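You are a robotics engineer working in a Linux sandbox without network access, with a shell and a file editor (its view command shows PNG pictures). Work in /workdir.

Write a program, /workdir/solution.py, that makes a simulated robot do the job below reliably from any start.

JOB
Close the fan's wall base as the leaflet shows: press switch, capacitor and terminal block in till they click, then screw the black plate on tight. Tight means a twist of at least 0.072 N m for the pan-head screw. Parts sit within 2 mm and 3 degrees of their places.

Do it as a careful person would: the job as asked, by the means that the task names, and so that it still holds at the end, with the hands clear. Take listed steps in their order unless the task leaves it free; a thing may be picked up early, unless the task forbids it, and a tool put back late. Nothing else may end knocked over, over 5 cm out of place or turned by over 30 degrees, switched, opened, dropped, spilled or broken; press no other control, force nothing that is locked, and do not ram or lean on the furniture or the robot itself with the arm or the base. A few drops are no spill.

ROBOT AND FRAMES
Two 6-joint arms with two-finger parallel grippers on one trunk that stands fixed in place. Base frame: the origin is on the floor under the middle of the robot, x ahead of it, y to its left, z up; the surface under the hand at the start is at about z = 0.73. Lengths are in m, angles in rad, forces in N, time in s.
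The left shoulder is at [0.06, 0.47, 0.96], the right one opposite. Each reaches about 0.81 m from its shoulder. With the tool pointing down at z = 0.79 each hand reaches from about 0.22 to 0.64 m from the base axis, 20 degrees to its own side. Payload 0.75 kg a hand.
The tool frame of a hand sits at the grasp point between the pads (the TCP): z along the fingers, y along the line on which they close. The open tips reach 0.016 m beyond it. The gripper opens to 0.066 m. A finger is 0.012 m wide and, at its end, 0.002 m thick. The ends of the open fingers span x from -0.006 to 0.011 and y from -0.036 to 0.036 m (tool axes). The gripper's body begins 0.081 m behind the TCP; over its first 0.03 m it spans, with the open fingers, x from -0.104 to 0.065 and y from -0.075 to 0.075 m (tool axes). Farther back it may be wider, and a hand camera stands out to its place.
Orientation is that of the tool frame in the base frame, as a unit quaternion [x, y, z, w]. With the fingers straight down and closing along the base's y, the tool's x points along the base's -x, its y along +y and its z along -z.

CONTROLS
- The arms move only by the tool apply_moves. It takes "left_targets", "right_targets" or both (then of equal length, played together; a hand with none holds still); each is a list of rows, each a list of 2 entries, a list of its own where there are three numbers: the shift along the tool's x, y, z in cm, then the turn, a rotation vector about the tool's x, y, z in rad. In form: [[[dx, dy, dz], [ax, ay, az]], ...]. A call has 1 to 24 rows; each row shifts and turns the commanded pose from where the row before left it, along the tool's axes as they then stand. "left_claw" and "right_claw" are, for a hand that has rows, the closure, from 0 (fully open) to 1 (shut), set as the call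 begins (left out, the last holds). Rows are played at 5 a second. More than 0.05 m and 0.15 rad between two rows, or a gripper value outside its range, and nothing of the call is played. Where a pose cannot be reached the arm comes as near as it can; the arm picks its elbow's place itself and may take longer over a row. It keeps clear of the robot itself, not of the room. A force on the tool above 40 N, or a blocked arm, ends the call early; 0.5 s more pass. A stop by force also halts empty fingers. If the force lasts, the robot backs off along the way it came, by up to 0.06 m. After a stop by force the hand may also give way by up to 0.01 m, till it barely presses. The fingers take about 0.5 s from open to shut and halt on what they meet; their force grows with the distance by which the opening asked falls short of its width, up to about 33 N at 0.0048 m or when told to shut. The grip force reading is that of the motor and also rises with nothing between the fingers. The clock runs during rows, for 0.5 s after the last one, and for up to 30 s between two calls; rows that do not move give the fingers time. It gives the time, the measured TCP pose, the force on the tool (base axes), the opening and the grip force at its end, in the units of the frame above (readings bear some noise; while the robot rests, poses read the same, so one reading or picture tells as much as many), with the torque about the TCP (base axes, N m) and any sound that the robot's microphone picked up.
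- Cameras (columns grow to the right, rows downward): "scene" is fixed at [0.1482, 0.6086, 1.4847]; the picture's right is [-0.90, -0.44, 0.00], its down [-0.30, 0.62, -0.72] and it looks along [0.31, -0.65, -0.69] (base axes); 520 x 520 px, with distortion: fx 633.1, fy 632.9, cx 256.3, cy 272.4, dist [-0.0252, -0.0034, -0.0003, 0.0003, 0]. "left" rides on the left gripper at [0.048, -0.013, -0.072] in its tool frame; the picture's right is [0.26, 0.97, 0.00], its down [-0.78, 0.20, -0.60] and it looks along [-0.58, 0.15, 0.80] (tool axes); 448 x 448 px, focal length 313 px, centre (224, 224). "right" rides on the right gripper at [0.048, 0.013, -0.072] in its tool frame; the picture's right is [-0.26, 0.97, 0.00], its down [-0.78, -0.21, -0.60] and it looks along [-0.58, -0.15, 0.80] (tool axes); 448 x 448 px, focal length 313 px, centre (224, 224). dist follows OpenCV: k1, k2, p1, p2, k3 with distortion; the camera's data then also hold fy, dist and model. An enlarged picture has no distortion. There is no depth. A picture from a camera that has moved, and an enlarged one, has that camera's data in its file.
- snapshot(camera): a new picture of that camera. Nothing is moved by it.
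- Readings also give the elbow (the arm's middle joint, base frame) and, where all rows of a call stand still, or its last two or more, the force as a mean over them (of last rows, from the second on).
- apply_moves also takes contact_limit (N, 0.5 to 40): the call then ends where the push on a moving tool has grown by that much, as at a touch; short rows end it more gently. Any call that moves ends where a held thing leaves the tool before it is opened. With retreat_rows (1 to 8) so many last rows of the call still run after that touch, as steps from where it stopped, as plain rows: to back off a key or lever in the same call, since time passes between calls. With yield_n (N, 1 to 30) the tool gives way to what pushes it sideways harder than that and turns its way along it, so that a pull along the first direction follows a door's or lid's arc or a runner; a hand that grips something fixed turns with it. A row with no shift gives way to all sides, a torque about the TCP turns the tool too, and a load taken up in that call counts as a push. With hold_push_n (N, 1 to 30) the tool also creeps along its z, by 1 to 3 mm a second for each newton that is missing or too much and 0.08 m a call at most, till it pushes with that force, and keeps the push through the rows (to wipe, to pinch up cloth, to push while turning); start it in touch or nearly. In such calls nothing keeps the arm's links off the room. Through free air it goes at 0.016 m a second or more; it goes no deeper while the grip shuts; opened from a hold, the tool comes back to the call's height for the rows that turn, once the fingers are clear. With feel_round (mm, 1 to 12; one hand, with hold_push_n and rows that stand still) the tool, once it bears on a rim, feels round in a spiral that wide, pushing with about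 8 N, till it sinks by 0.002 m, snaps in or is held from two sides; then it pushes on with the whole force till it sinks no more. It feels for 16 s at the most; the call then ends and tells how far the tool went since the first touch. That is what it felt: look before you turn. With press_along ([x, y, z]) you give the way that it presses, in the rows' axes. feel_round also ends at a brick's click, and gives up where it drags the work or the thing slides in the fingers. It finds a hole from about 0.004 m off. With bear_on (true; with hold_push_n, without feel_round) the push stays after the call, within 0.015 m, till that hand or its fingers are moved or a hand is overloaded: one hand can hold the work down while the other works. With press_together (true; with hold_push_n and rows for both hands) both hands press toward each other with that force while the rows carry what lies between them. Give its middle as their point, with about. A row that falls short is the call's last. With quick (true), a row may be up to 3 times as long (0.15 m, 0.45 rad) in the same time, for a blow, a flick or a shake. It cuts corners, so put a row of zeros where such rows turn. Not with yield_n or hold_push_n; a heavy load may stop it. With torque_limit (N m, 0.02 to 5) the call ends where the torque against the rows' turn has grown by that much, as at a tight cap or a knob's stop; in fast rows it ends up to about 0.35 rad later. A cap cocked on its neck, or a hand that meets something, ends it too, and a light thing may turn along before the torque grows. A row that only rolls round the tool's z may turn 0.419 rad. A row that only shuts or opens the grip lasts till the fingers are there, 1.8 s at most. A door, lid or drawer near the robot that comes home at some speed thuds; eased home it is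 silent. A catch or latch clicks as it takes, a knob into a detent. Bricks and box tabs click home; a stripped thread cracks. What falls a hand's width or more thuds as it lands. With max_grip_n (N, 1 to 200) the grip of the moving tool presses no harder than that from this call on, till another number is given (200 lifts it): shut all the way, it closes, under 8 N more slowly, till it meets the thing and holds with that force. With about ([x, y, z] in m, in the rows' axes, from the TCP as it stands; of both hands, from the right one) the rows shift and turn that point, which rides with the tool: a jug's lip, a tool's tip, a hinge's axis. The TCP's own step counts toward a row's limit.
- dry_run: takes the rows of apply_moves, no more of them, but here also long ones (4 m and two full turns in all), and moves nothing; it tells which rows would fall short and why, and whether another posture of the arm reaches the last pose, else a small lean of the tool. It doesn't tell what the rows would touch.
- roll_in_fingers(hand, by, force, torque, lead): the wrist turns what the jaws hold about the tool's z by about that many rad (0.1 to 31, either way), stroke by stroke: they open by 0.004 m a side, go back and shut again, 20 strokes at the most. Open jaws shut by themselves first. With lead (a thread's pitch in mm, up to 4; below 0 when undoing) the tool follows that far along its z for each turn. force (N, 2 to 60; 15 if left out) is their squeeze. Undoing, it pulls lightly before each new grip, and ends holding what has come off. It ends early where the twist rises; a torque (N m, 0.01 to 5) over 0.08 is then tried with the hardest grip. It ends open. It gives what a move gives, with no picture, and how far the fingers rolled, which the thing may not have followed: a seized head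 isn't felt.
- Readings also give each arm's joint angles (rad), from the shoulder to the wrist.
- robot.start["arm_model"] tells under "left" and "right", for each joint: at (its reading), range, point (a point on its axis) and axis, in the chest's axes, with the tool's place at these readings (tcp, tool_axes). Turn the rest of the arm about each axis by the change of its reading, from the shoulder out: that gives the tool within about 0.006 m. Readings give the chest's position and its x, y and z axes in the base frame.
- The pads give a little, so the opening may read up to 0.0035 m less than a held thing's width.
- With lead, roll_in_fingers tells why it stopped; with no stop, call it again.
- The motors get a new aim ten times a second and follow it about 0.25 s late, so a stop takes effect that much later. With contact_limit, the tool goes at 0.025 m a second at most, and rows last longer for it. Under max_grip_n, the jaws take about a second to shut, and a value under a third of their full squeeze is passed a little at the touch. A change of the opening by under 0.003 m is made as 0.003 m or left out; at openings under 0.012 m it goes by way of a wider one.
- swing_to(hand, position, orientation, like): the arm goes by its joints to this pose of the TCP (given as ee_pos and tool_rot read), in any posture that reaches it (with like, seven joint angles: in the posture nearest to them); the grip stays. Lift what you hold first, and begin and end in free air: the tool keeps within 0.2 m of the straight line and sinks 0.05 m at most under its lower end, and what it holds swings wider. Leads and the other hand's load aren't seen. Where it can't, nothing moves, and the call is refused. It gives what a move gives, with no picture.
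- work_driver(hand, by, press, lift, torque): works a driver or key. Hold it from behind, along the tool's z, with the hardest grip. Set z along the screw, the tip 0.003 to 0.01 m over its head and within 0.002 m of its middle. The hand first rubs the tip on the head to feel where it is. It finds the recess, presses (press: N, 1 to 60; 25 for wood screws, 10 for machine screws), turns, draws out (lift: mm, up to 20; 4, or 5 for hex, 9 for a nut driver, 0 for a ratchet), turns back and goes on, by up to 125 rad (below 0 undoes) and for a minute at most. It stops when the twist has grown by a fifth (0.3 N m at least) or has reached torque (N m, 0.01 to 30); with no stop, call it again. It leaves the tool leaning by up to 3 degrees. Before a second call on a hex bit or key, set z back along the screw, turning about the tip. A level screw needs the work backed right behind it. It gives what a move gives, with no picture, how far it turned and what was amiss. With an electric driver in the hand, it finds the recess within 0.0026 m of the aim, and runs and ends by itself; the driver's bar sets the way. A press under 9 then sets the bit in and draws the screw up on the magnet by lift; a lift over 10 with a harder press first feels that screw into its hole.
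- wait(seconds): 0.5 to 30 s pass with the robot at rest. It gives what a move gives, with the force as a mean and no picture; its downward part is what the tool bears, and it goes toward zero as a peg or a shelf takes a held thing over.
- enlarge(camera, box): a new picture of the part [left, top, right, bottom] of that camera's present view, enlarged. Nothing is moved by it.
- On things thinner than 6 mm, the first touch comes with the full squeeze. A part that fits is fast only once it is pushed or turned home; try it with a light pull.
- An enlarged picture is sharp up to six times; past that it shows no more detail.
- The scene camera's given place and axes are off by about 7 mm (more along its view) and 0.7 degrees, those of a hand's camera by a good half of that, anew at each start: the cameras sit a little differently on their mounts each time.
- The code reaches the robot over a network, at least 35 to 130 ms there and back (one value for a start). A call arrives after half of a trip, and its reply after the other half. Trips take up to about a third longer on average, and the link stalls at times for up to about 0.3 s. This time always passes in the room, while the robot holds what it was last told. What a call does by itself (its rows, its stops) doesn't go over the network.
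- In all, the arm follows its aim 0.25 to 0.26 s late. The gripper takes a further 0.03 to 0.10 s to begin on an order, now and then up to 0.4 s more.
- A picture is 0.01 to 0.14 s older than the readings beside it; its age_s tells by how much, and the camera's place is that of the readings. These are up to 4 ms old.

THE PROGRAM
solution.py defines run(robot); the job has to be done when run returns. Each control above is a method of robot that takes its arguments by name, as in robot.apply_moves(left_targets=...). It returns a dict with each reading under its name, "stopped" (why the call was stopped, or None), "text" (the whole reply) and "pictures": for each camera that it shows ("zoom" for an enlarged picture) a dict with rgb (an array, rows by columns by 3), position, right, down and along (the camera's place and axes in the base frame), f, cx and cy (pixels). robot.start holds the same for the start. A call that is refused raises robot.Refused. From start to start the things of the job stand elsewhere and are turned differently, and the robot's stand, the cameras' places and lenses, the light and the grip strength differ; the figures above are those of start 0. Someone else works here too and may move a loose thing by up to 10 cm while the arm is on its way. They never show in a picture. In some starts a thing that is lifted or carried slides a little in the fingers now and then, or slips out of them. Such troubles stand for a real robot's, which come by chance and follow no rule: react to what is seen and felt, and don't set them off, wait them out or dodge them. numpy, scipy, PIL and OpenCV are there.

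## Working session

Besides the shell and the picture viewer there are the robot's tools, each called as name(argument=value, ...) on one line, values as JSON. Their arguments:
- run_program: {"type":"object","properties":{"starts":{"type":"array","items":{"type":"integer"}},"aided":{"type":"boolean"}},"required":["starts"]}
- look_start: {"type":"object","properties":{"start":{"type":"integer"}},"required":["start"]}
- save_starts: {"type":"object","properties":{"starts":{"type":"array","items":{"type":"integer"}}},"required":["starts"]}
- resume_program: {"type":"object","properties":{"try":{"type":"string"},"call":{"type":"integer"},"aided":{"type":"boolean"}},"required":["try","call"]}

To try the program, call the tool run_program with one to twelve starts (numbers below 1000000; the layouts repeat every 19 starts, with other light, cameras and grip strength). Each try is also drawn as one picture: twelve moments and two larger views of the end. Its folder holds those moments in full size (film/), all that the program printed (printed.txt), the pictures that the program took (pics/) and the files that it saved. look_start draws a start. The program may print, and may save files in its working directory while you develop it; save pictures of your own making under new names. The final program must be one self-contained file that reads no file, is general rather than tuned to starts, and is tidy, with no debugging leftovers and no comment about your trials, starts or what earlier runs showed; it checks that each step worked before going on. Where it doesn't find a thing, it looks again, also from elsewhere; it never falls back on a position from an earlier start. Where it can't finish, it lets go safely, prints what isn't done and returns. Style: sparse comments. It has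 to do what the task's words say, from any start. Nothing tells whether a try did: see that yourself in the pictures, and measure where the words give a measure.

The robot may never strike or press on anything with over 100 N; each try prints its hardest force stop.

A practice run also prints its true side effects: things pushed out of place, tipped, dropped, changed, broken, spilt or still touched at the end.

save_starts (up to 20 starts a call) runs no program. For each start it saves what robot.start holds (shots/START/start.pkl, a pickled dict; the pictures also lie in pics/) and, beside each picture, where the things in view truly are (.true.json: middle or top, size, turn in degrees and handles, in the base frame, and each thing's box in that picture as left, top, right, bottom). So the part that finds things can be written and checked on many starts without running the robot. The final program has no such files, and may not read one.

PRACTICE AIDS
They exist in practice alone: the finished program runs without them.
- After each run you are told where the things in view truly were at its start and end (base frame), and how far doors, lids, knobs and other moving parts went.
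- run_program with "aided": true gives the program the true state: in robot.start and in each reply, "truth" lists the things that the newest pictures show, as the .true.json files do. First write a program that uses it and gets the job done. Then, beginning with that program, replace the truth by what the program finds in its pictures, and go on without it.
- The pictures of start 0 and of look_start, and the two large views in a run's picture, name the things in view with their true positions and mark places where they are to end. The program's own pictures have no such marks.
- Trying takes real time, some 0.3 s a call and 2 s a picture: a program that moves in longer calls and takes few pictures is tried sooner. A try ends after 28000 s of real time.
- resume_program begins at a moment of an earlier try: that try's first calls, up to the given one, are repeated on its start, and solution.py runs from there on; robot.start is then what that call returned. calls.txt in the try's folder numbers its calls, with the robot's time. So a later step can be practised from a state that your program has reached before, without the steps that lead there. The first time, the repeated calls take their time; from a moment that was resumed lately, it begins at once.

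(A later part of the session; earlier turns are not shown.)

```bash
cd /workdir; wc -l lib/*.py; cat lib/j_job.py
```

```text
   122 lib/a_geom.py
   154 lib/b_arm.py
   303 lib/c_vision.py
    67 lib/d_things.py
   171 lib/d_types.py
    83 lib/e_world.py
   413 lib/f_rig.py
   211 lib/g_bench.py
   241 lib/h_hand.py
   219 lib/i_plate.py
   284 lib/i_screws.py
   251 lib/j_job.py
    79 lib/z_dev.py
  2598 total
# The job

WORKPLACE = np.array([0.40, 0.04])
NEAREST = 0.205


class Job:
    def __init__(self, robot):
        self.robot, self.bench = robot, Bench(robot)
        self.rig, self.hand, self.plate = self.bench.rig, Hand(self.bench), Plate(self.bench)
        self.screws = Screws(self.bench, self.hand)

    def get_ready(self):
        """Calibrate both hands' cameras and both arms on the housing."""
        rig, bench = self.rig, self.bench
        for arm in rig.arms:
            rig.swing(arm, arm.joints(parking(arm)))
        bench.chart()
        for arm in (rig.right, rig.left):
            picture, s = self.robot.start["pictures"][arm.side], arm.sign
            for side in (Z, (-0.5, 0, 1), (0, -0.5 * s, 1), (-0.5, -0.5 * s, 1), Z):
                if rig.find_lens(arm, picture):
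                    break
                rig.look(arm, carry(rig.housing, Z * 0.05), 0.25, side=side)
                picture = self.robot.snapshot(camera=arm.side)["pictures"][arm.side]
            looks = ((0.36, Z, None), (0.27, Z, s * 1.57), (0.24, (-0.5, 0, 1), 0), (0.24, (0, -0.5 * s, 1), -s * 1.57),
                     (0.22, (-0.5, -0.5 * s, 1), 3.14), (0.2, Z, None))
            if sum(bench.view_housing(arm, distance, side=side, roll=roll) for distance, side, roll in looks) < 4:
                raise Trouble(f"the {arm.side} camera does not find the housing")
            rig.park(arm)
        bench.home = rig.board

    def drag(self, grips, gap, stops):
        """Slide the board by one of these grips on the housing, so that the housing passes through the stops."""
        rig, arm = self.rig, self.rig.right
        places = [rig.housing] + stops
        joints = np.array([arm.solve(place @ grips) for place in places])
        slack = np.min([arm.slack(moved(place @ grips, Z * rise)) for place in places for rise in (0, 0.05)], 0)
        ease = np.minimum(slack, 0.2) + 0.2 * grips[:, 2, 2] ** 2
        room = np.minimum(rig.world.room(places[0] @ grips, gap), rig.world.rooms(places[-1] @ grips, gap)[1])
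        ease[(slack < 0.02) | (room < MM) | ~(abs(np.diff(joints, axis=0)).max((0, 2)) < 1.5)] = -1
        if ease.max() < 0:
            raise Trouble("the housing cannot be gripped")
        grip = grips[ease.argmax()]
        log("drag", ease.max(), np.arccos(np.clip(-grip[2, 2], -1, 1)) / DEG)  # dbg
        rig.travel(arm, moved(rig.housing @ grip, Z * 0.05), gap=gap, rest=1)
        if not self.bench.glance(arm):
            raise Trouble("the housing is not where it was")
        before = rig.housing
        rig.glide(arm, moved(before @ grip, Z * 0.035))
        rig.glide(arm, before @ grip, pace=8 * MM)
        rig.jaws(arm, 0.0)
        hold = inv(before) @ arm.pose()
        log("gap", arm.gap)  # dbg
        try:
            for place in stops:
                goal = moved(place @ hold, -Z * MM)
                rig.glide(arm, goal, pace=7 * MM, free=False)
                log("  short", twist(inv(place) @ arm.pose() @ inv(hold)) * 1000)  # dbg
                for _ in range(4):
                    miss = (goal - arm.pose())[:3, 3] * (1, 1, 0)
                    step = unit(miss) * min(norm(miss), 0.009)
                    if norm(miss) < 6 * MM or arm.slack(moved(arm.chain(arm.command)[2], step)) < 0.02:
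                        break
                    rig.shift(arm, step, 3, free=False)
                    log("  then", twist(inv(place) @ arm.pose() @ inv(hold)) * 1000, arm.force)  # dbg
                rig.lean_on(arm, 0 * Z)
        finally:
            place = arm.pose() @ inv(hold)
            rig.places += np.r_[place[:2, 3], yaw_of(place)] - rig.places[HOUSING]
            rig.unsettle(5 * MM, 0.08, MM)
            if self.bench.plate is not None:
                self.bench.plate = rig.housing @ inv(before) @ self.bench.plate
            self.bench.chart()
        rig.jaws(arm, gap)
        rig.rise(arm)
        self.bench.find_housing(arm, 2)

    def bring_near(self):
        """Slide the board to where both arms reach the housing from above."""
        rig = self.rig
        self.plate.locate()
        for _ in range(3):
            x, y = rig.housing[:2, 3]
            least = NEAREST + x - carry(self.bench.plate, LID[0])[:, 0].min()
            goal = flat_frame(max(WORKPLACE[0], least), WORKPLACE[1])
            off = twist(inv(goal) @ rig.housing)
            log("off workplace", off * 1000)  # dbg
            if norm(off[:2]) < 0.022 and abs(off[5]) < 8 * DEG:
                rig.park(rig.right)
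                return self.bench.find_housing(rig.left, 2)
            stops = [flat_frame(max(WORKPLACE[0] - 0.025, least), y), flat_frame(goal[0, 3], y)] * int(abs(off[1]) > 0.04)
            self.drag(grips_across((-54.8, -15, 34), 9.5 * DEG), 0.022, stops + [goal])
        raise Trouble("the board does not slide to its place")

    def put_back(self):
        """Slide the board back to where it was, a little short so as not to touch what stands behind it."""
        rig, home = self.rig, moved(self.bench.home, -X * 0.012)
        rig.park(rig.left)
        self.bench.find_housing(rig.right)
        for _ in range(4):
            ends = np.outer((-0.3, 0.3), Y)
            log("off home", (carry(rig.housing, ends) - carry(home, ends)) * 1000)  # dbg
            if norm(carry(rig.housing, ends) - carry(home, ends)).max() < 0.022:
                return
            stops = [flat_frame(min(rig.housing[0, 3], home[0, 3]), home[1, 3], yaw_of(home)), home]
            self.drag(np.vstack([grips_across((0, 10, 65), across) for across in (0, np.pi / 2)]), WIDEST, stops)
        raise Trouble("the board does not slide back")

    def set_in(self, kind):
        """Put a part into its seat."""
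        rig, hand, arm = self.rig, self.hand, self.rig.left
        goal = hand.fetch(kind, lambda: [moved(rig.housing @ kind.seat @ spin, Z * 3 * MM) for spin in kind.spins])
        seat, rise = inv(rig.housing) @ goal, 13 * MM - kind.corners[:, 2].min() - kind.half[2]
        for _ in range(3):
            rig.travel(arm, moved(rig.housing @ seat, Z * 0.05) @ inv(hand.hold), rest=2)
            self.bench.glance(arm)
            goal = rig.housing @ seat
            hand.bring(goal, rise)
            rig.glide(arm, moved(goal, Z * (rise - 3 * MM)) @ inv(hand.hold))
            foot = carry(hand.hold, -Z * kind.half[2])
            for height in np.arange(rise - 4 * MM, 3 * MM, -5 * MM):
                rig.settle(arm, carry(goal, Z * (height - kind.half[2])), foot, 0.8 * MM, 3)
                log("down", carry(inv(rig.housing), carry(arm.pose(), foot)) * 1000)  # dbg
            start = arm.q
            rig.lean_on(arm, np.outer((4, 8, 12), -Z), foot, start)
            log("lean", carry(inv(rig.housing), carry(arm.pose(), foot)) * 1000)  # dbg
            if not rig.clicked and carry(arm.pose(), foot)[2] > TABLE + (SEAT_FLOOR + 1) * MM:
                rig.lean_on(arm, -Z * 2, foot)
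                rig.feel_round(arm, 12, 3 * MM)
                log("lean", carry(inv(rig.housing), carry(arm.pose(), foot)) * 1000)  # dbg
            if rig.clicked or carry(arm.pose(), foot)[2] < TABLE + (SEAT_FLOOR + 5.5) * MM:
                rig.lean_on(arm, -Z * 0.5, foot)
                return hand.let_go()
            rig.rise(arm, 0.03, 5 * MM)
        raise Trouble(f"the {kind.name} does not go into its seat")

    def press_home(self, kind):
        """Press on a part with the shut fingers, harder and harder, till it clicks."""
        rig, arm = self.rig, self.rig.left
        top = carry(rig.housing @ kind.seat, Z * kind.corners[:, 2].max())
        tools = np.array([frame(top, leaning(toward, lean, roll)) @ frame(-TIP) for toward in np.arange(0, 360, 15) * DEG
                          for lean in np.arange(0, 36, 5) * DEG for roll in (0, np.pi)])
        slack = np.minimum(arm.slack(tools), arm.slack(moved(tools, Z * 0.03)))
        tool = tools[np.argmax(np.minimum(slack, 0.3) - 0.5 * np.arccos(-tools[:, 2, 2]))]
        rig.travel(arm, moved(tool, Z * 0.03), gap=0.0)
        rig.glide(arm, moved(tool, Z * 0.012), pace=8 * MM)
        rig.lower(arm, top + Z * 6 * MM)
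        start = arm.joints(moved(arm.pose(), -Z * 5 * MM))
        for force in range(4, 52, 4):
            rig.lean_on(arm, -Z * force, start=start, rows=2)
            height = (carry(arm.pose(), TIP) - top)[2]
            log("press", force, (carry(arm.pose(), TIP) - top) * 1000, arm.force)  # dbg
            if rig.clicked or force > 12 and abs(height) > 6 * MM or force > 26 and height > 3.5 * MM:
                break
        if rig.clicked:
            probe(rig, kind, "clicked")  # dbg
            rig.lean_on(arm, -Z * np.clip(force + 8, 24, 36), start=start)
            probe(rig, kind, "harder")  # dbg
            for end in (-kind.ends, kind.ends):
                rig.lean_on(arm, Z * 0.5)
                rig.settle(arm, carry(arm.pose(), TIP) + Z * 5 * MM, within=MM, tries=2)
                rig.settle(arm, top + rig.housing[:3, 1] * end + Z * 6 * MM, within=MM, tries=3)
                start = arm.joints(moved(arm.pose(), -Z * 5 * MM))
                rig.lean_on(arm, np.outer((5, 15, np.clip(force, 20, 30)), -Z), start=start, rows=2)
                log("end", (carry(arm.pose(), TIP) - top) * 1000)  # dbg
                probe(rig, kind, "end")  # dbg
        rig.lean_on(arm, -Z * 0.5)
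        rig.rise(arm)

    def fit_part(self, kind):
        self.rig.clicked = False
        thing = self.set_in(kind)
        try:
            self.press_home(kind)
        finally:
            if self.rig.clicked:
                self.bench.fitted.append(Thing(kind, kind.seat))
            else:
                self.bench.loose.insert(0, thing)
            self.bench.chart()
        if not self.rig.clicked:
            raise Trouble(f"the {kind.name} does not click home")

    def fasten(self, boss):
        """Put a screw in and tighten it, going on from where an earlier attempt got to."""
        screws = self.screws
        if not (boss in screws.tried and screws.is_in(boss)):
            if screws.tried and not screws.twists and not self.plate.lies_in():
                self.plate.lay_on()
            screws.insert(boss)
        screws.tighten(boss)

    def regroup(self):
        """After a mishap: free both hands and bring them clear."""
        rig = self.rig
        rig.draw_apart()
        for handler in (self.plate, self.hand):
            arm = handler.arm
            try:
                handler.get_free()
            except Trouble:
                handler.forget()
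            if arm.squeezing:
                rig.jaws(arm, arm.gap + OPENING)
            if arm.pose()[2, 3] < TABLE + 0.12:
                rig.rise(arm)
            rig.reset(arm)
            self.bench.chart()
            rig.park(arm)

    def steps(self):
        """The steps of the job: a name, what to do, and the hand that looks at the housing before another attempt."""
        rig, bench = self.rig, self.bench
        yield "calibrating", self.get_ready, None
        yield "bringing the board near", self.bring_near, rig.right
        yield "finding the parts", lambda: bench.survey(lambda looks: looks >= 6 and all(map(bench.first, PARTS))), rig.left
        for kind in PARTS:
            yield f"pressing in the {kind.name}", lambda: bench.has_fitted(kind) or self.fit_part(kind), rig.left
        yield "laying the plate on", self.plate.lay_on, None
        for i, boss in enumerate(BOSSES):
            yield f"fastening screw {i + 1}", lambda: self.fasten(boss), rig.left
        yield "putting the board back", self.put_back, None

    def attempt(self, name, step, looker):
        """Do a step, starting it anew after a mishap. Tells whether it worked."""
        for again in range(10):
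            try:
                if again:
                    self.regroup()
                    if looker:
                        self.bench.find_housing(looker)
                step()
                return True
            except (Trouble, self.robot.Refused, ArithmeticError, LookupError, ValueError, cv2.error) as trouble:
                print(f"{name}: {trouble}")
                log("TROUBLE", name, ":", trouble, "call", SPY[0].n, "" if isinstance(trouble, Trouble) else __import__("traceback").format_exc())  # dbg
        return False


def run(robot):
    job = Job(robot)
    steps = job.steps()
    for name, step, looker in steps:
        if not job.attempt(name, step, looker):
            print("Not done:", ", ".join([name] + [later for later, _, _ in steps]))
            break
    job.attempt("clearing the hands", job.regroup, None)
    for boss, held in job.screws.twists.items():
        verdict = "tight" if held >= TIGHT else "not shown to be tight"
        print(f"Screw {BOSSES.index(boss) + 1} held a twist of {held:.3f} N m: {verdict}")
```

```bash
cd /workdir; grep -an "^===\|TROUBLE" runs/068_start109/out.txt | cut -c1-520; cat lib/h_hand.py
```

```text
1:=== STEP 0 calibrating call 0 time 0
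18:=== DONE 0 calibrating cpu 6 rss 196 plate [463, -403, 748] y-90 t0; block [522, 166, 756] y141 t90; capacitor [572, 205, 741] y-81 t65; block [476, 262, 747] y175 t90; screw [554, 44, 742] y47 t78; screw [567, 96, 733] y-85 t78; screw [532, 60, 742] y18 t78; housing [463, -104, 769] y-90 t0
20:=== STEP 1 bringing the board near call 52 time 111.1
46:=== DONE 1 bringing the board near cpu 3 rss 196 plate [408, -283, 748] y-93 t0; block [502, 281, 756] y138 t90; capacitor [574, 204, 737] y-77 t90; block [463, 379, 747] y171 t90; screw [527, 158, 742] y43 t78; screw [569, 141, 733] y22 t78; screw [567, 96, 733] y-85 t78; screw [506, 174, 742] y14 t78; housing [424, 17, 769] y-94 t0; leaflet [705, -164, 863] y-96 t0
48:=== STEP 2 finding the parts call 99 time 191.4
82:=== DONE 2 finding the parts cpu 14 rss 204 plate [408, -283, 748] y-93 t0; block [502, 281, 756] y138 t90; capacitor [574, 204, 737] y-77 t90; block [463, 379, 747] y171 t90; screw [527, 158, 742] y43 t78; screw [569, 141, 733] y22 t78; screw [567, 96, 733] y-85 t78; screw [506, 174, 742] y14 t78; housing [424, 17, 769] y-94 t0
84:=== STEP 3 pressing in the switch call 138 time 226.4
129:=== DONE 3 pressing in the switch cpu 7 rss 213 plate [408, -283, 748] y-93 t0; block [429, 88, 763] y86 t0; capacitor [574, 204, 737] y-77 t90; block [463, 380, 747] y171 t90; screw [527, 158, 742] y43 t78; screw [569, 141, 733] y22 t78; screw [567, 96, 733] y-85 t78; screw [506, 174, 742] y14 t78; housing [424, 17, 769] y-94 t0; leaflet [705, -164, 863] y-96 t0
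131:=== STEP 4 pressing in the capacitor call 247 time 414.3
176:=== DONE 4 pressing in the capacitor cpu 12 rss 217 plate [408, -283, 748] y-93 t0; block [429, 88, 763] y86 t0; capacitor [426, 34, 772] y85 t0; block [463, 380, 747] y171 t90; screw [527, 158, 742] y43 t78; screw [569, 141, 733] y22 t78; screw [567, 96, 733] y-85 t78; screw [506, 174, 742] y14 t78; housing [425, 17, 769] y-94 t0; leaflet [705, -164, 863] y-96 t0
178:=== STEP 5 pressing in the terminal block call 383 time 673.2
206:=== DONE 5 pressing in the terminal block cpu 5 rss 217 plate [408, -283, 748] y-93 t0; block [430, 88, 763] y86 t0; capacitor [426, 34, 772] y85 t0; block [422, -20, 771] y86 t0; screw [527, 158, 742] y43 t78; screw [569, 141, 733] y22 t78; screw [567, 96, 733] y-85 t78; screw [506, 174, 742] y14 t78; housing [425, 17, 769] y-94 t0; leaflet [705, -164, 863] y-96 t0
208:=== STEP 6 laying the plate on call 457 time 811.2
226:=== DONE 6 laying the plate on cpu 3 rss 217 plate [425, 27, 796] y-94 t0; block [430, 88, 763] y86 t0; capacitor [426, 33, 772] y85 t0; block [422, -20, 771] y86 t0; screw [527, 158, 742] y43 t78; screw [569, 141, 733] y22 t78; screw [567, 96, 733] y-85 t78; screw [506, 174, 742] y14 t78; housing [425, 17, 769] y-94 t0
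228:=== STEP 7 fastening screw 1 call 509 time 911.8
383:=== DONE 7 fastening screw 1 cpu 13 rss 234 plate [425, 29, 796] y-94 t0; block [429, 89, 763] y86 t0; capacitor [425, 35, 772] y85 t0; block [421, -19, 771] y85 t0; screw [526, 159, 742] y43 t78; screw [569, 141, 733] y22 t78; screw [567, 96, 733] y-85 t78; screw [389, 124, 787] y96 t0; housing [424, 18, 769] y-94 t0; leaflet [705, -164, 863] y-96 t0
385:=== STEP 8 fastening screw 2 call 828 time 1404.7
516:=== DONE 8 fastening screw 2 cpu 8 rss 234 plate [428, 30, 796] y-94 t0; block [432, 90, 763] y86 t0; capacitor [428, 36, 772] y85 t0; block [424, -18, 771] y85 t0; screw [539, 166, 733] y-124 t78; screw [477, 119, 787] y112 t0; screw [567, 96, 733] y-85 t78; screw [392, 125, 787] y96 t0; housing [427, 19, 769] y-94 t0; leaflet [705, -164, 863] y-96 t0
518:=== STEP 9 fastening screw 3 call 1126 time 1865.5
524:TROUBLE fastening screw 3 : the screw is not where it was call 1141 
534:TROUBLE fastening screw 3 : the screw cannot be gripped where it lies call 1172 
545:TROUBLE fastening screw 3 : the fingers did not close on the screw call 1211 
550:TROUBLE fastening screw 3 : the screw cannot be gripped where it lies call 1228 
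555:TROUBLE fastening screw 3 : the screw cannot be gripped where it lies call 1245 
560:TROUBLE fastening screw 3 : the screw cannot be gripped where it lies call 1262 
565:TROUBLE fastening screw 3 : the screw cannot be gripped where it lies call 1279 
570:TROUBLE fastening screw 3 : the screw cannot be gripped where it lies call 1296 
575:TROUBLE fastening screw 3 : the screw cannot be gripped where it lies call 1313 
580:TROUBLE fastening screw 3 : the screw cannot be gripped where it lies call 1330 
581:=== FAILED 9 fastening screw 3 cpu 32 rss 254 plate [430, 30, 796] y-94 t0; block [434, 91, 763] y86 t0; capacitor [430, 36, 772] y84 t0; block [426, -18, 771] y85 t0; screw [540, 166, 733] y-131 t78; screw [480, 119, 787] y111 t0; screw [664, 93, 733] y54 t78; screw [394, 125, 787] y96 t0; housing [429, 20, 769] y-94 t0; leaflet [705, -164, 863] y-96 t0
# Picking up and putting down

OPENING = 9 * MM
EMPTY = 1.5 * MM


class Hand:
    """Handles the small things with the left arm."""

    def __init__(self, bench):
        self.bench, self.rig, self.arm = bench, bench.rig, bench.rig.left
        self.thing = self.hold = None
        self.misses = []

    def ease(self, tools, widths, give, among=True):
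        """How easy these grips are, if the fingers may stay higher by some give: 1 at best, below 0 where one cannot be had."""
        ease = np.full(len(tools), -1.0)
        k = np.nonzero(among & (tools[:, 2, 2] < -0.55))[0]
        slack = np.minimum(self.arm.slack(tools[k]), self.arm.slack(moved(tools[k], Z * 0.045))) - 0.03
        for width in np.unique(widths[k[slack > 0]]):
            chosen = (slack > 0) & (widths[k] == width)
            T = tools[k[chosen]]
            ends, rest = self.rig.world.rooms(T, width + OPENING)
            wider = self.rig.world.above(carry(T, finger_points(width + OPENING + 5 * MM)[0]), False).min(1)
            margins = slack[chosen] / 0.15, (ends + give) / (2.5 * MM - 0.7 * give), (rest - 3 * MM) / (8 * MM)
            least = np.minimum(np.min(margins, 0), 1)
            ease[k[chosen]] = least * np.where(least > 0, (1 - 0.3 * (wider < -give)) * (0.85 - 0.15 * T[:, 2, 2]), 1)
        for miss in self.misses:
            alike = (norm(tools[:, :3, 3] - miss[:3, 3]) < 0.015) & ((tools[:, :3, :3] * miss[:3, :3]).sum((1, 2)) > 2.9)
            ease[alike & (ease > 0)] *= 0.3
        return ease

    def ease_at(self, kind, pose, among=True):
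        """The ease of each of a kind's own grips on a thing at a pose."""
        off_centre = norm(carry(kind.grips, TIP[None] - BITE * Z)[:, 0]) * (kind is not SCREW)
        return self.ease(pose @ kind.grips, kind.widths, kind.give, among) * (1 - off_centre / 0.06)

    def pinch(self, thing):
        """A rough grip from whatever side is free, good enough to move a thing elsewhere; its width and its ease."""
        corners = carry(thing.pose, thing.kind.corners) - thing.place
        height = max(corners[:, 2].max() - 8 * MM, -MM)
        corners, grips = corners[corners[:, 2] > height - 5 * MM], []
        for a, aside in itertools.product(np.arange(0, 180, 10) * DEG, (0, 0.3, -0.3)):
            span = corners @ heading(a)
            spot = heading(a) * (span.max() + span.min()) / 2 + heading(a + np.pi / 2) * aside * thing.kind.reach + Z * height
            grips += [(*grip, 1 - abs(aside)) for grip in grips_round(heading(a), Z, np.ptp(span), [thing.place + spot])]
        tools, widths, centred = (np.array(column) for column in zip(*grips))
        ease = self.ease(tools, widths, thing.kind.give, widths < WIDEST - OPENING)
        k = np.argmax(ease * centred / widths)
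        return inv(thing.pose) @ tools[k], widths[k], ease[k]

    def clearings(self):
        """Some free, level places where a thing can be put down and taken anew."""
        world = self.rig.world
        spots = np.array([(x, y, 0) for x in np.arange(0.3, 0.62, 0.02) for y in np.arange(0.12, 0.44, 0.02)])
        rings = spots[:, None] + np.vstack([drum(r, (0,), n=20) for r in (0, 8, 17, 27)])
        levels = world.level(rings, world.wide)
        spots[:, 2] = levels[:, 0]
        board = carry(inv(self.rig.board), spots) / MM
        safe = np.where(spots[:, 2] > TABLE + MM, board[:, 1] < 370, spots[:, 1] < self.bench.home[1, 3] + 0.5)
        flat = (np.ptp(world.level(rings), axis=1) < MM) & (levels.max(1) < spots[:, 2] + MM)
        spots = spots[flat & safe & (spots[:, 2] < TABLE + 0.012)]
        around = spots[:, None] + np.vstack([drum(r, (0,)) for r in (45, 70, 110)])
        crowd = np.maximum(0, world.level(around, world.wide) - spots[:, 2:])
        chosen = []
        for spot in spots[np.argsort(crowd.mean(1) + 0.03 * norm(spots - (0.45, 0.25, TABLE)))]:
            if len(chosen) < 3 and all(norm(spot - other) > 0.07 for other in chosen):
                chosen.append(spot)
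        return chosen

    def plan(self, thing, goals, content):
        """The thing's pose, a grip on it, where to put it on the way to a goal (None if nowhere), and how easy that is."""
        kind = thing.kind
        poses = [thing.pose @ spin for spin in (kind.spins if kind is SCREW and abs(thing.pose[2, 2]) > 0.9 else kind.spins[:1])]
        eases = np.array([self.ease_at(kind, pose) for pose in poses])
        here, spin = eases.max(0), eases.argmax(0)
        last = kind.fitting * np.max([self.ease_at(kind, goal, kind.fitting > 0) for goal in goals], 0)
        options = [(np.minimum(here, last), None)]
        if options[0][0].max() < content:
            stages = []
            for spot, (release, rest), yaw in itertools.product(self.clearings(), kind.rests, np.arange(0, 360, 20) * DEG):
                put, lying = (moved(turn(Z * yaw) @ T, spot - Z * carry(T, kind.corners)[:, 2].min()) for T in (release, rest))
                stages += [(put @ s, lying @ s) for s in (kind.spins if kind is not SCREW else kind.spins[:1])]
            takes = [self.ease_at(kind, lying, last > 0) for _, lying in stages]
            onward = np.array([np.minimum(take, last).max() for take in takes])
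            for (put, _), value in zip(stages, onward):
                if value > 0:
                    options.append((0.5 * np.minimum(np.minimum(here, self.ease_at(kind, put, here > 0)), value), put))
            if max(value.max() for value, _ in options) <= 0:
                options += [(0.2 * np.minimum(here, self.ease_at(kind, put, here > 0)), put) for put, _ in stages]
        values, put = max(options, key=lambda option: option[0].max())
        k = values.argmax()
        log("plan", kind.name, "direct %.2f chosen %.2f here %.2f last %.2f" % (options[0][0].max(), values[k], here.max(), last.max()),  # dbg
            "lean %.0f" % (np.arccos(np.clip(-(poses[spin[k]] @ kind.grips[k])[2, 2], -1, 1)) / DEG), None if put is None else twist(put))  # dbg
        return poses[spin[k]], k, put, values[k]

    def pick(self, thing, pose, grip, width, rough=False):
        rig, arm, kind = self.rig, self.arm, thing.kind
        rig.travel(arm, moved(pose @ grip, Z * 0.045), gap=width + OPENING)
        rig.glide(arm, moved(pose @ grip, Z * (kind.reach + 0.006)), pace=10 * MM, rest=1)
        shot = Shot(self.rig, arm)
        spread = spread_along(pose, np.eye(4), (2 * MM, 2 * MM, 0.8 * MM, 0.01, 0.01, 0.03))
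        seen, _, share = kind.refine([shot.zoom(pose[:3, 3], 1.5 * kind.size)], pose, spread, 4 * MM)
        keep(rig, shot, "pregrasp", kind=kind.name, pose=seen)  # dbg
        log("pregrasp", (seen - pose)[:3, 3] * 1000, "share %.2f" % share)  # dbg
        if share < 0.35:
            raise Trouble(f"the {kind.name} is not where it was")
        tool = moved(pose @ grip, (seen - pose)[:3, 3] * (1, 1, 0))
        self.misses.append(tool)
        deeper, margin = (1.5 * MM, -0.3 * MM) if kind is SCREW else (0, 0.3 * MM)
        tool = tool @ frame(Z * deeper)
        tool = moved(tool, Z * np.clip(margin - rig.world.rooms(tool[None], width + OPENING)[0][0], 0, kind.give + deeper + MM))
        miss = norm(rig.alight(arm, carry(tool, TIP)) * (1, 1, 0.65)) if kind is SCREW else rig.lower(arm, carry(tool, TIP))
        if miss > 3 * MM:
            raise Trouble(f"the fingers do not get round the {kind.name}")
        rig.jaws(arm, 0.0)
        log("grip %.1f of %.1f" % (arm.gap / MM, width / MM), (carry(arm.pose(), TIP) - carry(tool, TIP)) * 1000)  # dbg
        if not (EMPTY if rough else width - 4 * MM) < arm.gap < width + 3 * MM:
            raise Trouble(f"the fingers did not close on the {kind.name}")
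        self.thing, self.hold = thing, inv(arm.pose()) @ moved(pose, (seen - pose)[:3, 3])
        self.hold[1, 3] = inv(grip)[1, 3]
        self.bench.loose.remove(thing)
        self.bench.chart()
        rig.rise(arm)
        arm.held = carry(self.hold, kind.corners)
        if not rough:
            self.check_hold()
            self.misses.pop()

    def check_hold(self):
        """Measure how the thing sits in the fingers. Too little of a screw shows there, so it is only felt."""
        arm, kind = self.arm, self.thing.kind
        if arm.gap < 6 * MM:
            raise Trouble(f"the {kind.name} has slipped")
        if kind is SCREW:
            return
        shot = Shot(self.rig, arm)
        pose = shot.tool @ self.hold
        view = shot.zoom(pose[:3, 3], 1.3 * kind.size)
        spread = spread_along(pose, shot.tool, (2 * MM, 0.4 * MM, 2 * MM, 0.03, 0.1, 0.04))
        seen, _, share = kind.refine([view], pose, spread, 4 * MM)
        if share < 0.6:
            log("hold doubtful %.2f" % share)  # dbg
            slid = kind.search_in_fingers([view], pose, shot.tool, spread)
            seen, share = max((seen, share), slid, key=lambda result: result[1])
        keep(self.rig, shot, "hold", kind=kind.name, pose=seen)  # dbg
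        log("hold", twist(inv(shot.tool) @ seen @ inv(self.hold))[3:] / DEG, ((inv(shot.tool) @ seen) - self.hold)[:3, 3] * 1000, "share %.2f gap %.1f" % (share, arm.gap / MM))  # dbg
        if share < 0.35:
            raise Trouble(f"the {kind.name} has slipped")
        self.hold = inv(shot.tool) @ seen
        arm.held = carry(self.hold, kind.corners)

    def bring(self, pose, rise):
        """Carry the thing to some height over a pose, and look at it there."""
        self.rig.travel(self.arm, moved(pose, Z * max(rise + 0.015, 0.045)) @ inv(self.hold))
        self.rig.glide(self.arm, moved(pose, Z * rise) @ inv(self.hold), pace=10 * MM, rest=1)
        self.check_hold()
        self.check_room(pose)

    def check_room(self, pose):
        tool = pose @ inv(self.hold)
        ends, rest = self.rig.world.rooms(tool[None], self.arm.gap)
        log("bring slack %.2f ends %.1f rest %.1f" % (self.arm.slack(tool), ends[0] / MM, rest[0] / MM))  # dbg
        if self.arm.slack(tool) < 0 or ends[0] < -4 * MM or rest[0] < -2 * MM:
            raise Trouble(f"the {self.thing.kind.name} has shifted in the fingers")

    def let_go(self):
        rig, arm = self.rig, self.arm
        pose = arm.pose() @ self.hold
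        rig.jaws(arm, arm.gap + OPENING)
        thing, self.thing, arm.held = self.thing, None, None
        thing.pose = pose
        rig.rise(arm, pace=8 * MM)
        return thing

    def put_down(self, pose):
        self.bring(pose, 0.012)
        self.rig.glide(self.arm, moved(pose, Z * 0.008) @ inv(self.hold))
        self.rig.lower(self.arm, pose[:3, 3], self.hold[:3, 3], 1.5 * MM)
        self.bench.loose.insert(0, self.let_go())
        self.bench.chart()

    def lay_aside(self):
        """Lay the thing down on a clearing, however it sits in the fingers."""
        rig, arm, tools, merits = self.rig, self.arm, [], []
        here, corners = arm.pose(), carry(self.hold, self.thing.kind.corners)
        solid = np.vstack([corners, finger_points(arm.gap)[0], BODY])
        for spot, yaw, righting in itertools.product(self.clearings(), np.arange(-180, 180, 15) * DEG, (0, 0.4, 0.8)):
            tool = turn(Z * yaw) @ turn(righting * np.cross(Z, here[:3, 2])) @ here
            tools.append(moved(tool, spot + Z * MM - np.r_[carry(tool, TIP)[:2], carry(tool, solid)[:, 2].min()]))
            fall = carry(tools[-1], corners)[:, 2].min() - spot[2]
            merits.append((1 - 0.05 * abs(yaw) - 0.1 * righting) / (1 + fall / 0.01))
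        tools = np.reshape(tools, (-1, 4, 4))
        slack = np.minimum(arm.slack(tools), arm.slack(moved(tools, Z * 0.045)))
        ease = np.minimum(np.minimum(slack / 0.2, rig.world.room(tools, arm.gap + OPENING) / (5 * MM) + 1), 1) * merits
        if arm.gap < EMPTY or ease.max(initial=0) <= 0:
            raise Trouble(f"the {self.thing.kind.name} cannot be laid down")
        log("lay aside", twist(tools[ease.argmax()]), ease.max())  # dbg
        rig.travel(arm, moved(tools[ease.argmax()], Z * 0.045))
        rig.glide(arm, tools[ease.argmax()], pace=6 * MM, free=False)
        self.bench.loose.insert(0, self.let_go())
        self.bench.chart()

    def move_away(self, thing):
        """Take a thing in any grip and lay it on a clearing."""
        grip, width, ease = self.pinch(thing)
        if ease > 0:
            self.pick(thing, thing.pose, grip, width, rough=True)
            self.lay_aside()

    def get_free(self):
        """After a mishap: lay down what is still held."""
        if self.thing is not None and self.arm.gap > EMPTY:
            self.bench.lost = carry(self.arm.pose(), TIP)
            self.rig.rise(self.arm)
            self.lay_aside()
        self.forget()

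    def forget(self):
        """Note where the thing was lost."""
        if self.thing is not None:
            self.bench.mislay(self.thing.kind, carry(self.arm.pose(), TIP))
        self.thing = self.arm.held = None

    def fetch(self, kind, goals):
        """Take up a thing of a kind in a grip that lets it be fitted at one of the goals."""
        for content in (0.5, 0.15, 0.15, 0.02, 0.02, 0.02):
            thing = self.bench.find(kind)
            pose, k, put, ease = self.plan(thing, goals(), content)
            if ease < min(content, 0.1) and self.pinch(thing)[2] > max(3 * ease, 0):
                log("pinch")  # dbg
                self.move_away(thing)
            elif ease <= 0:
                self.bench.loose.append(self.bench.loose.pop(self.bench.loose.index(thing)))
                raise Trouble(f"the {kind.name} cannot be gripped where it lies")
            else:
                self.pick(thing, pose, kind.grips[k], kind.widths[k])
                if put is None:
                    return max(goals(), key=lambda goal: self.ease_at(kind, goal, np.arange(len(kind.grips)) == k)[k])
                self.put_down(put)
        raise Trouble(f"the {kind.name} cannot be turned upright")
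```

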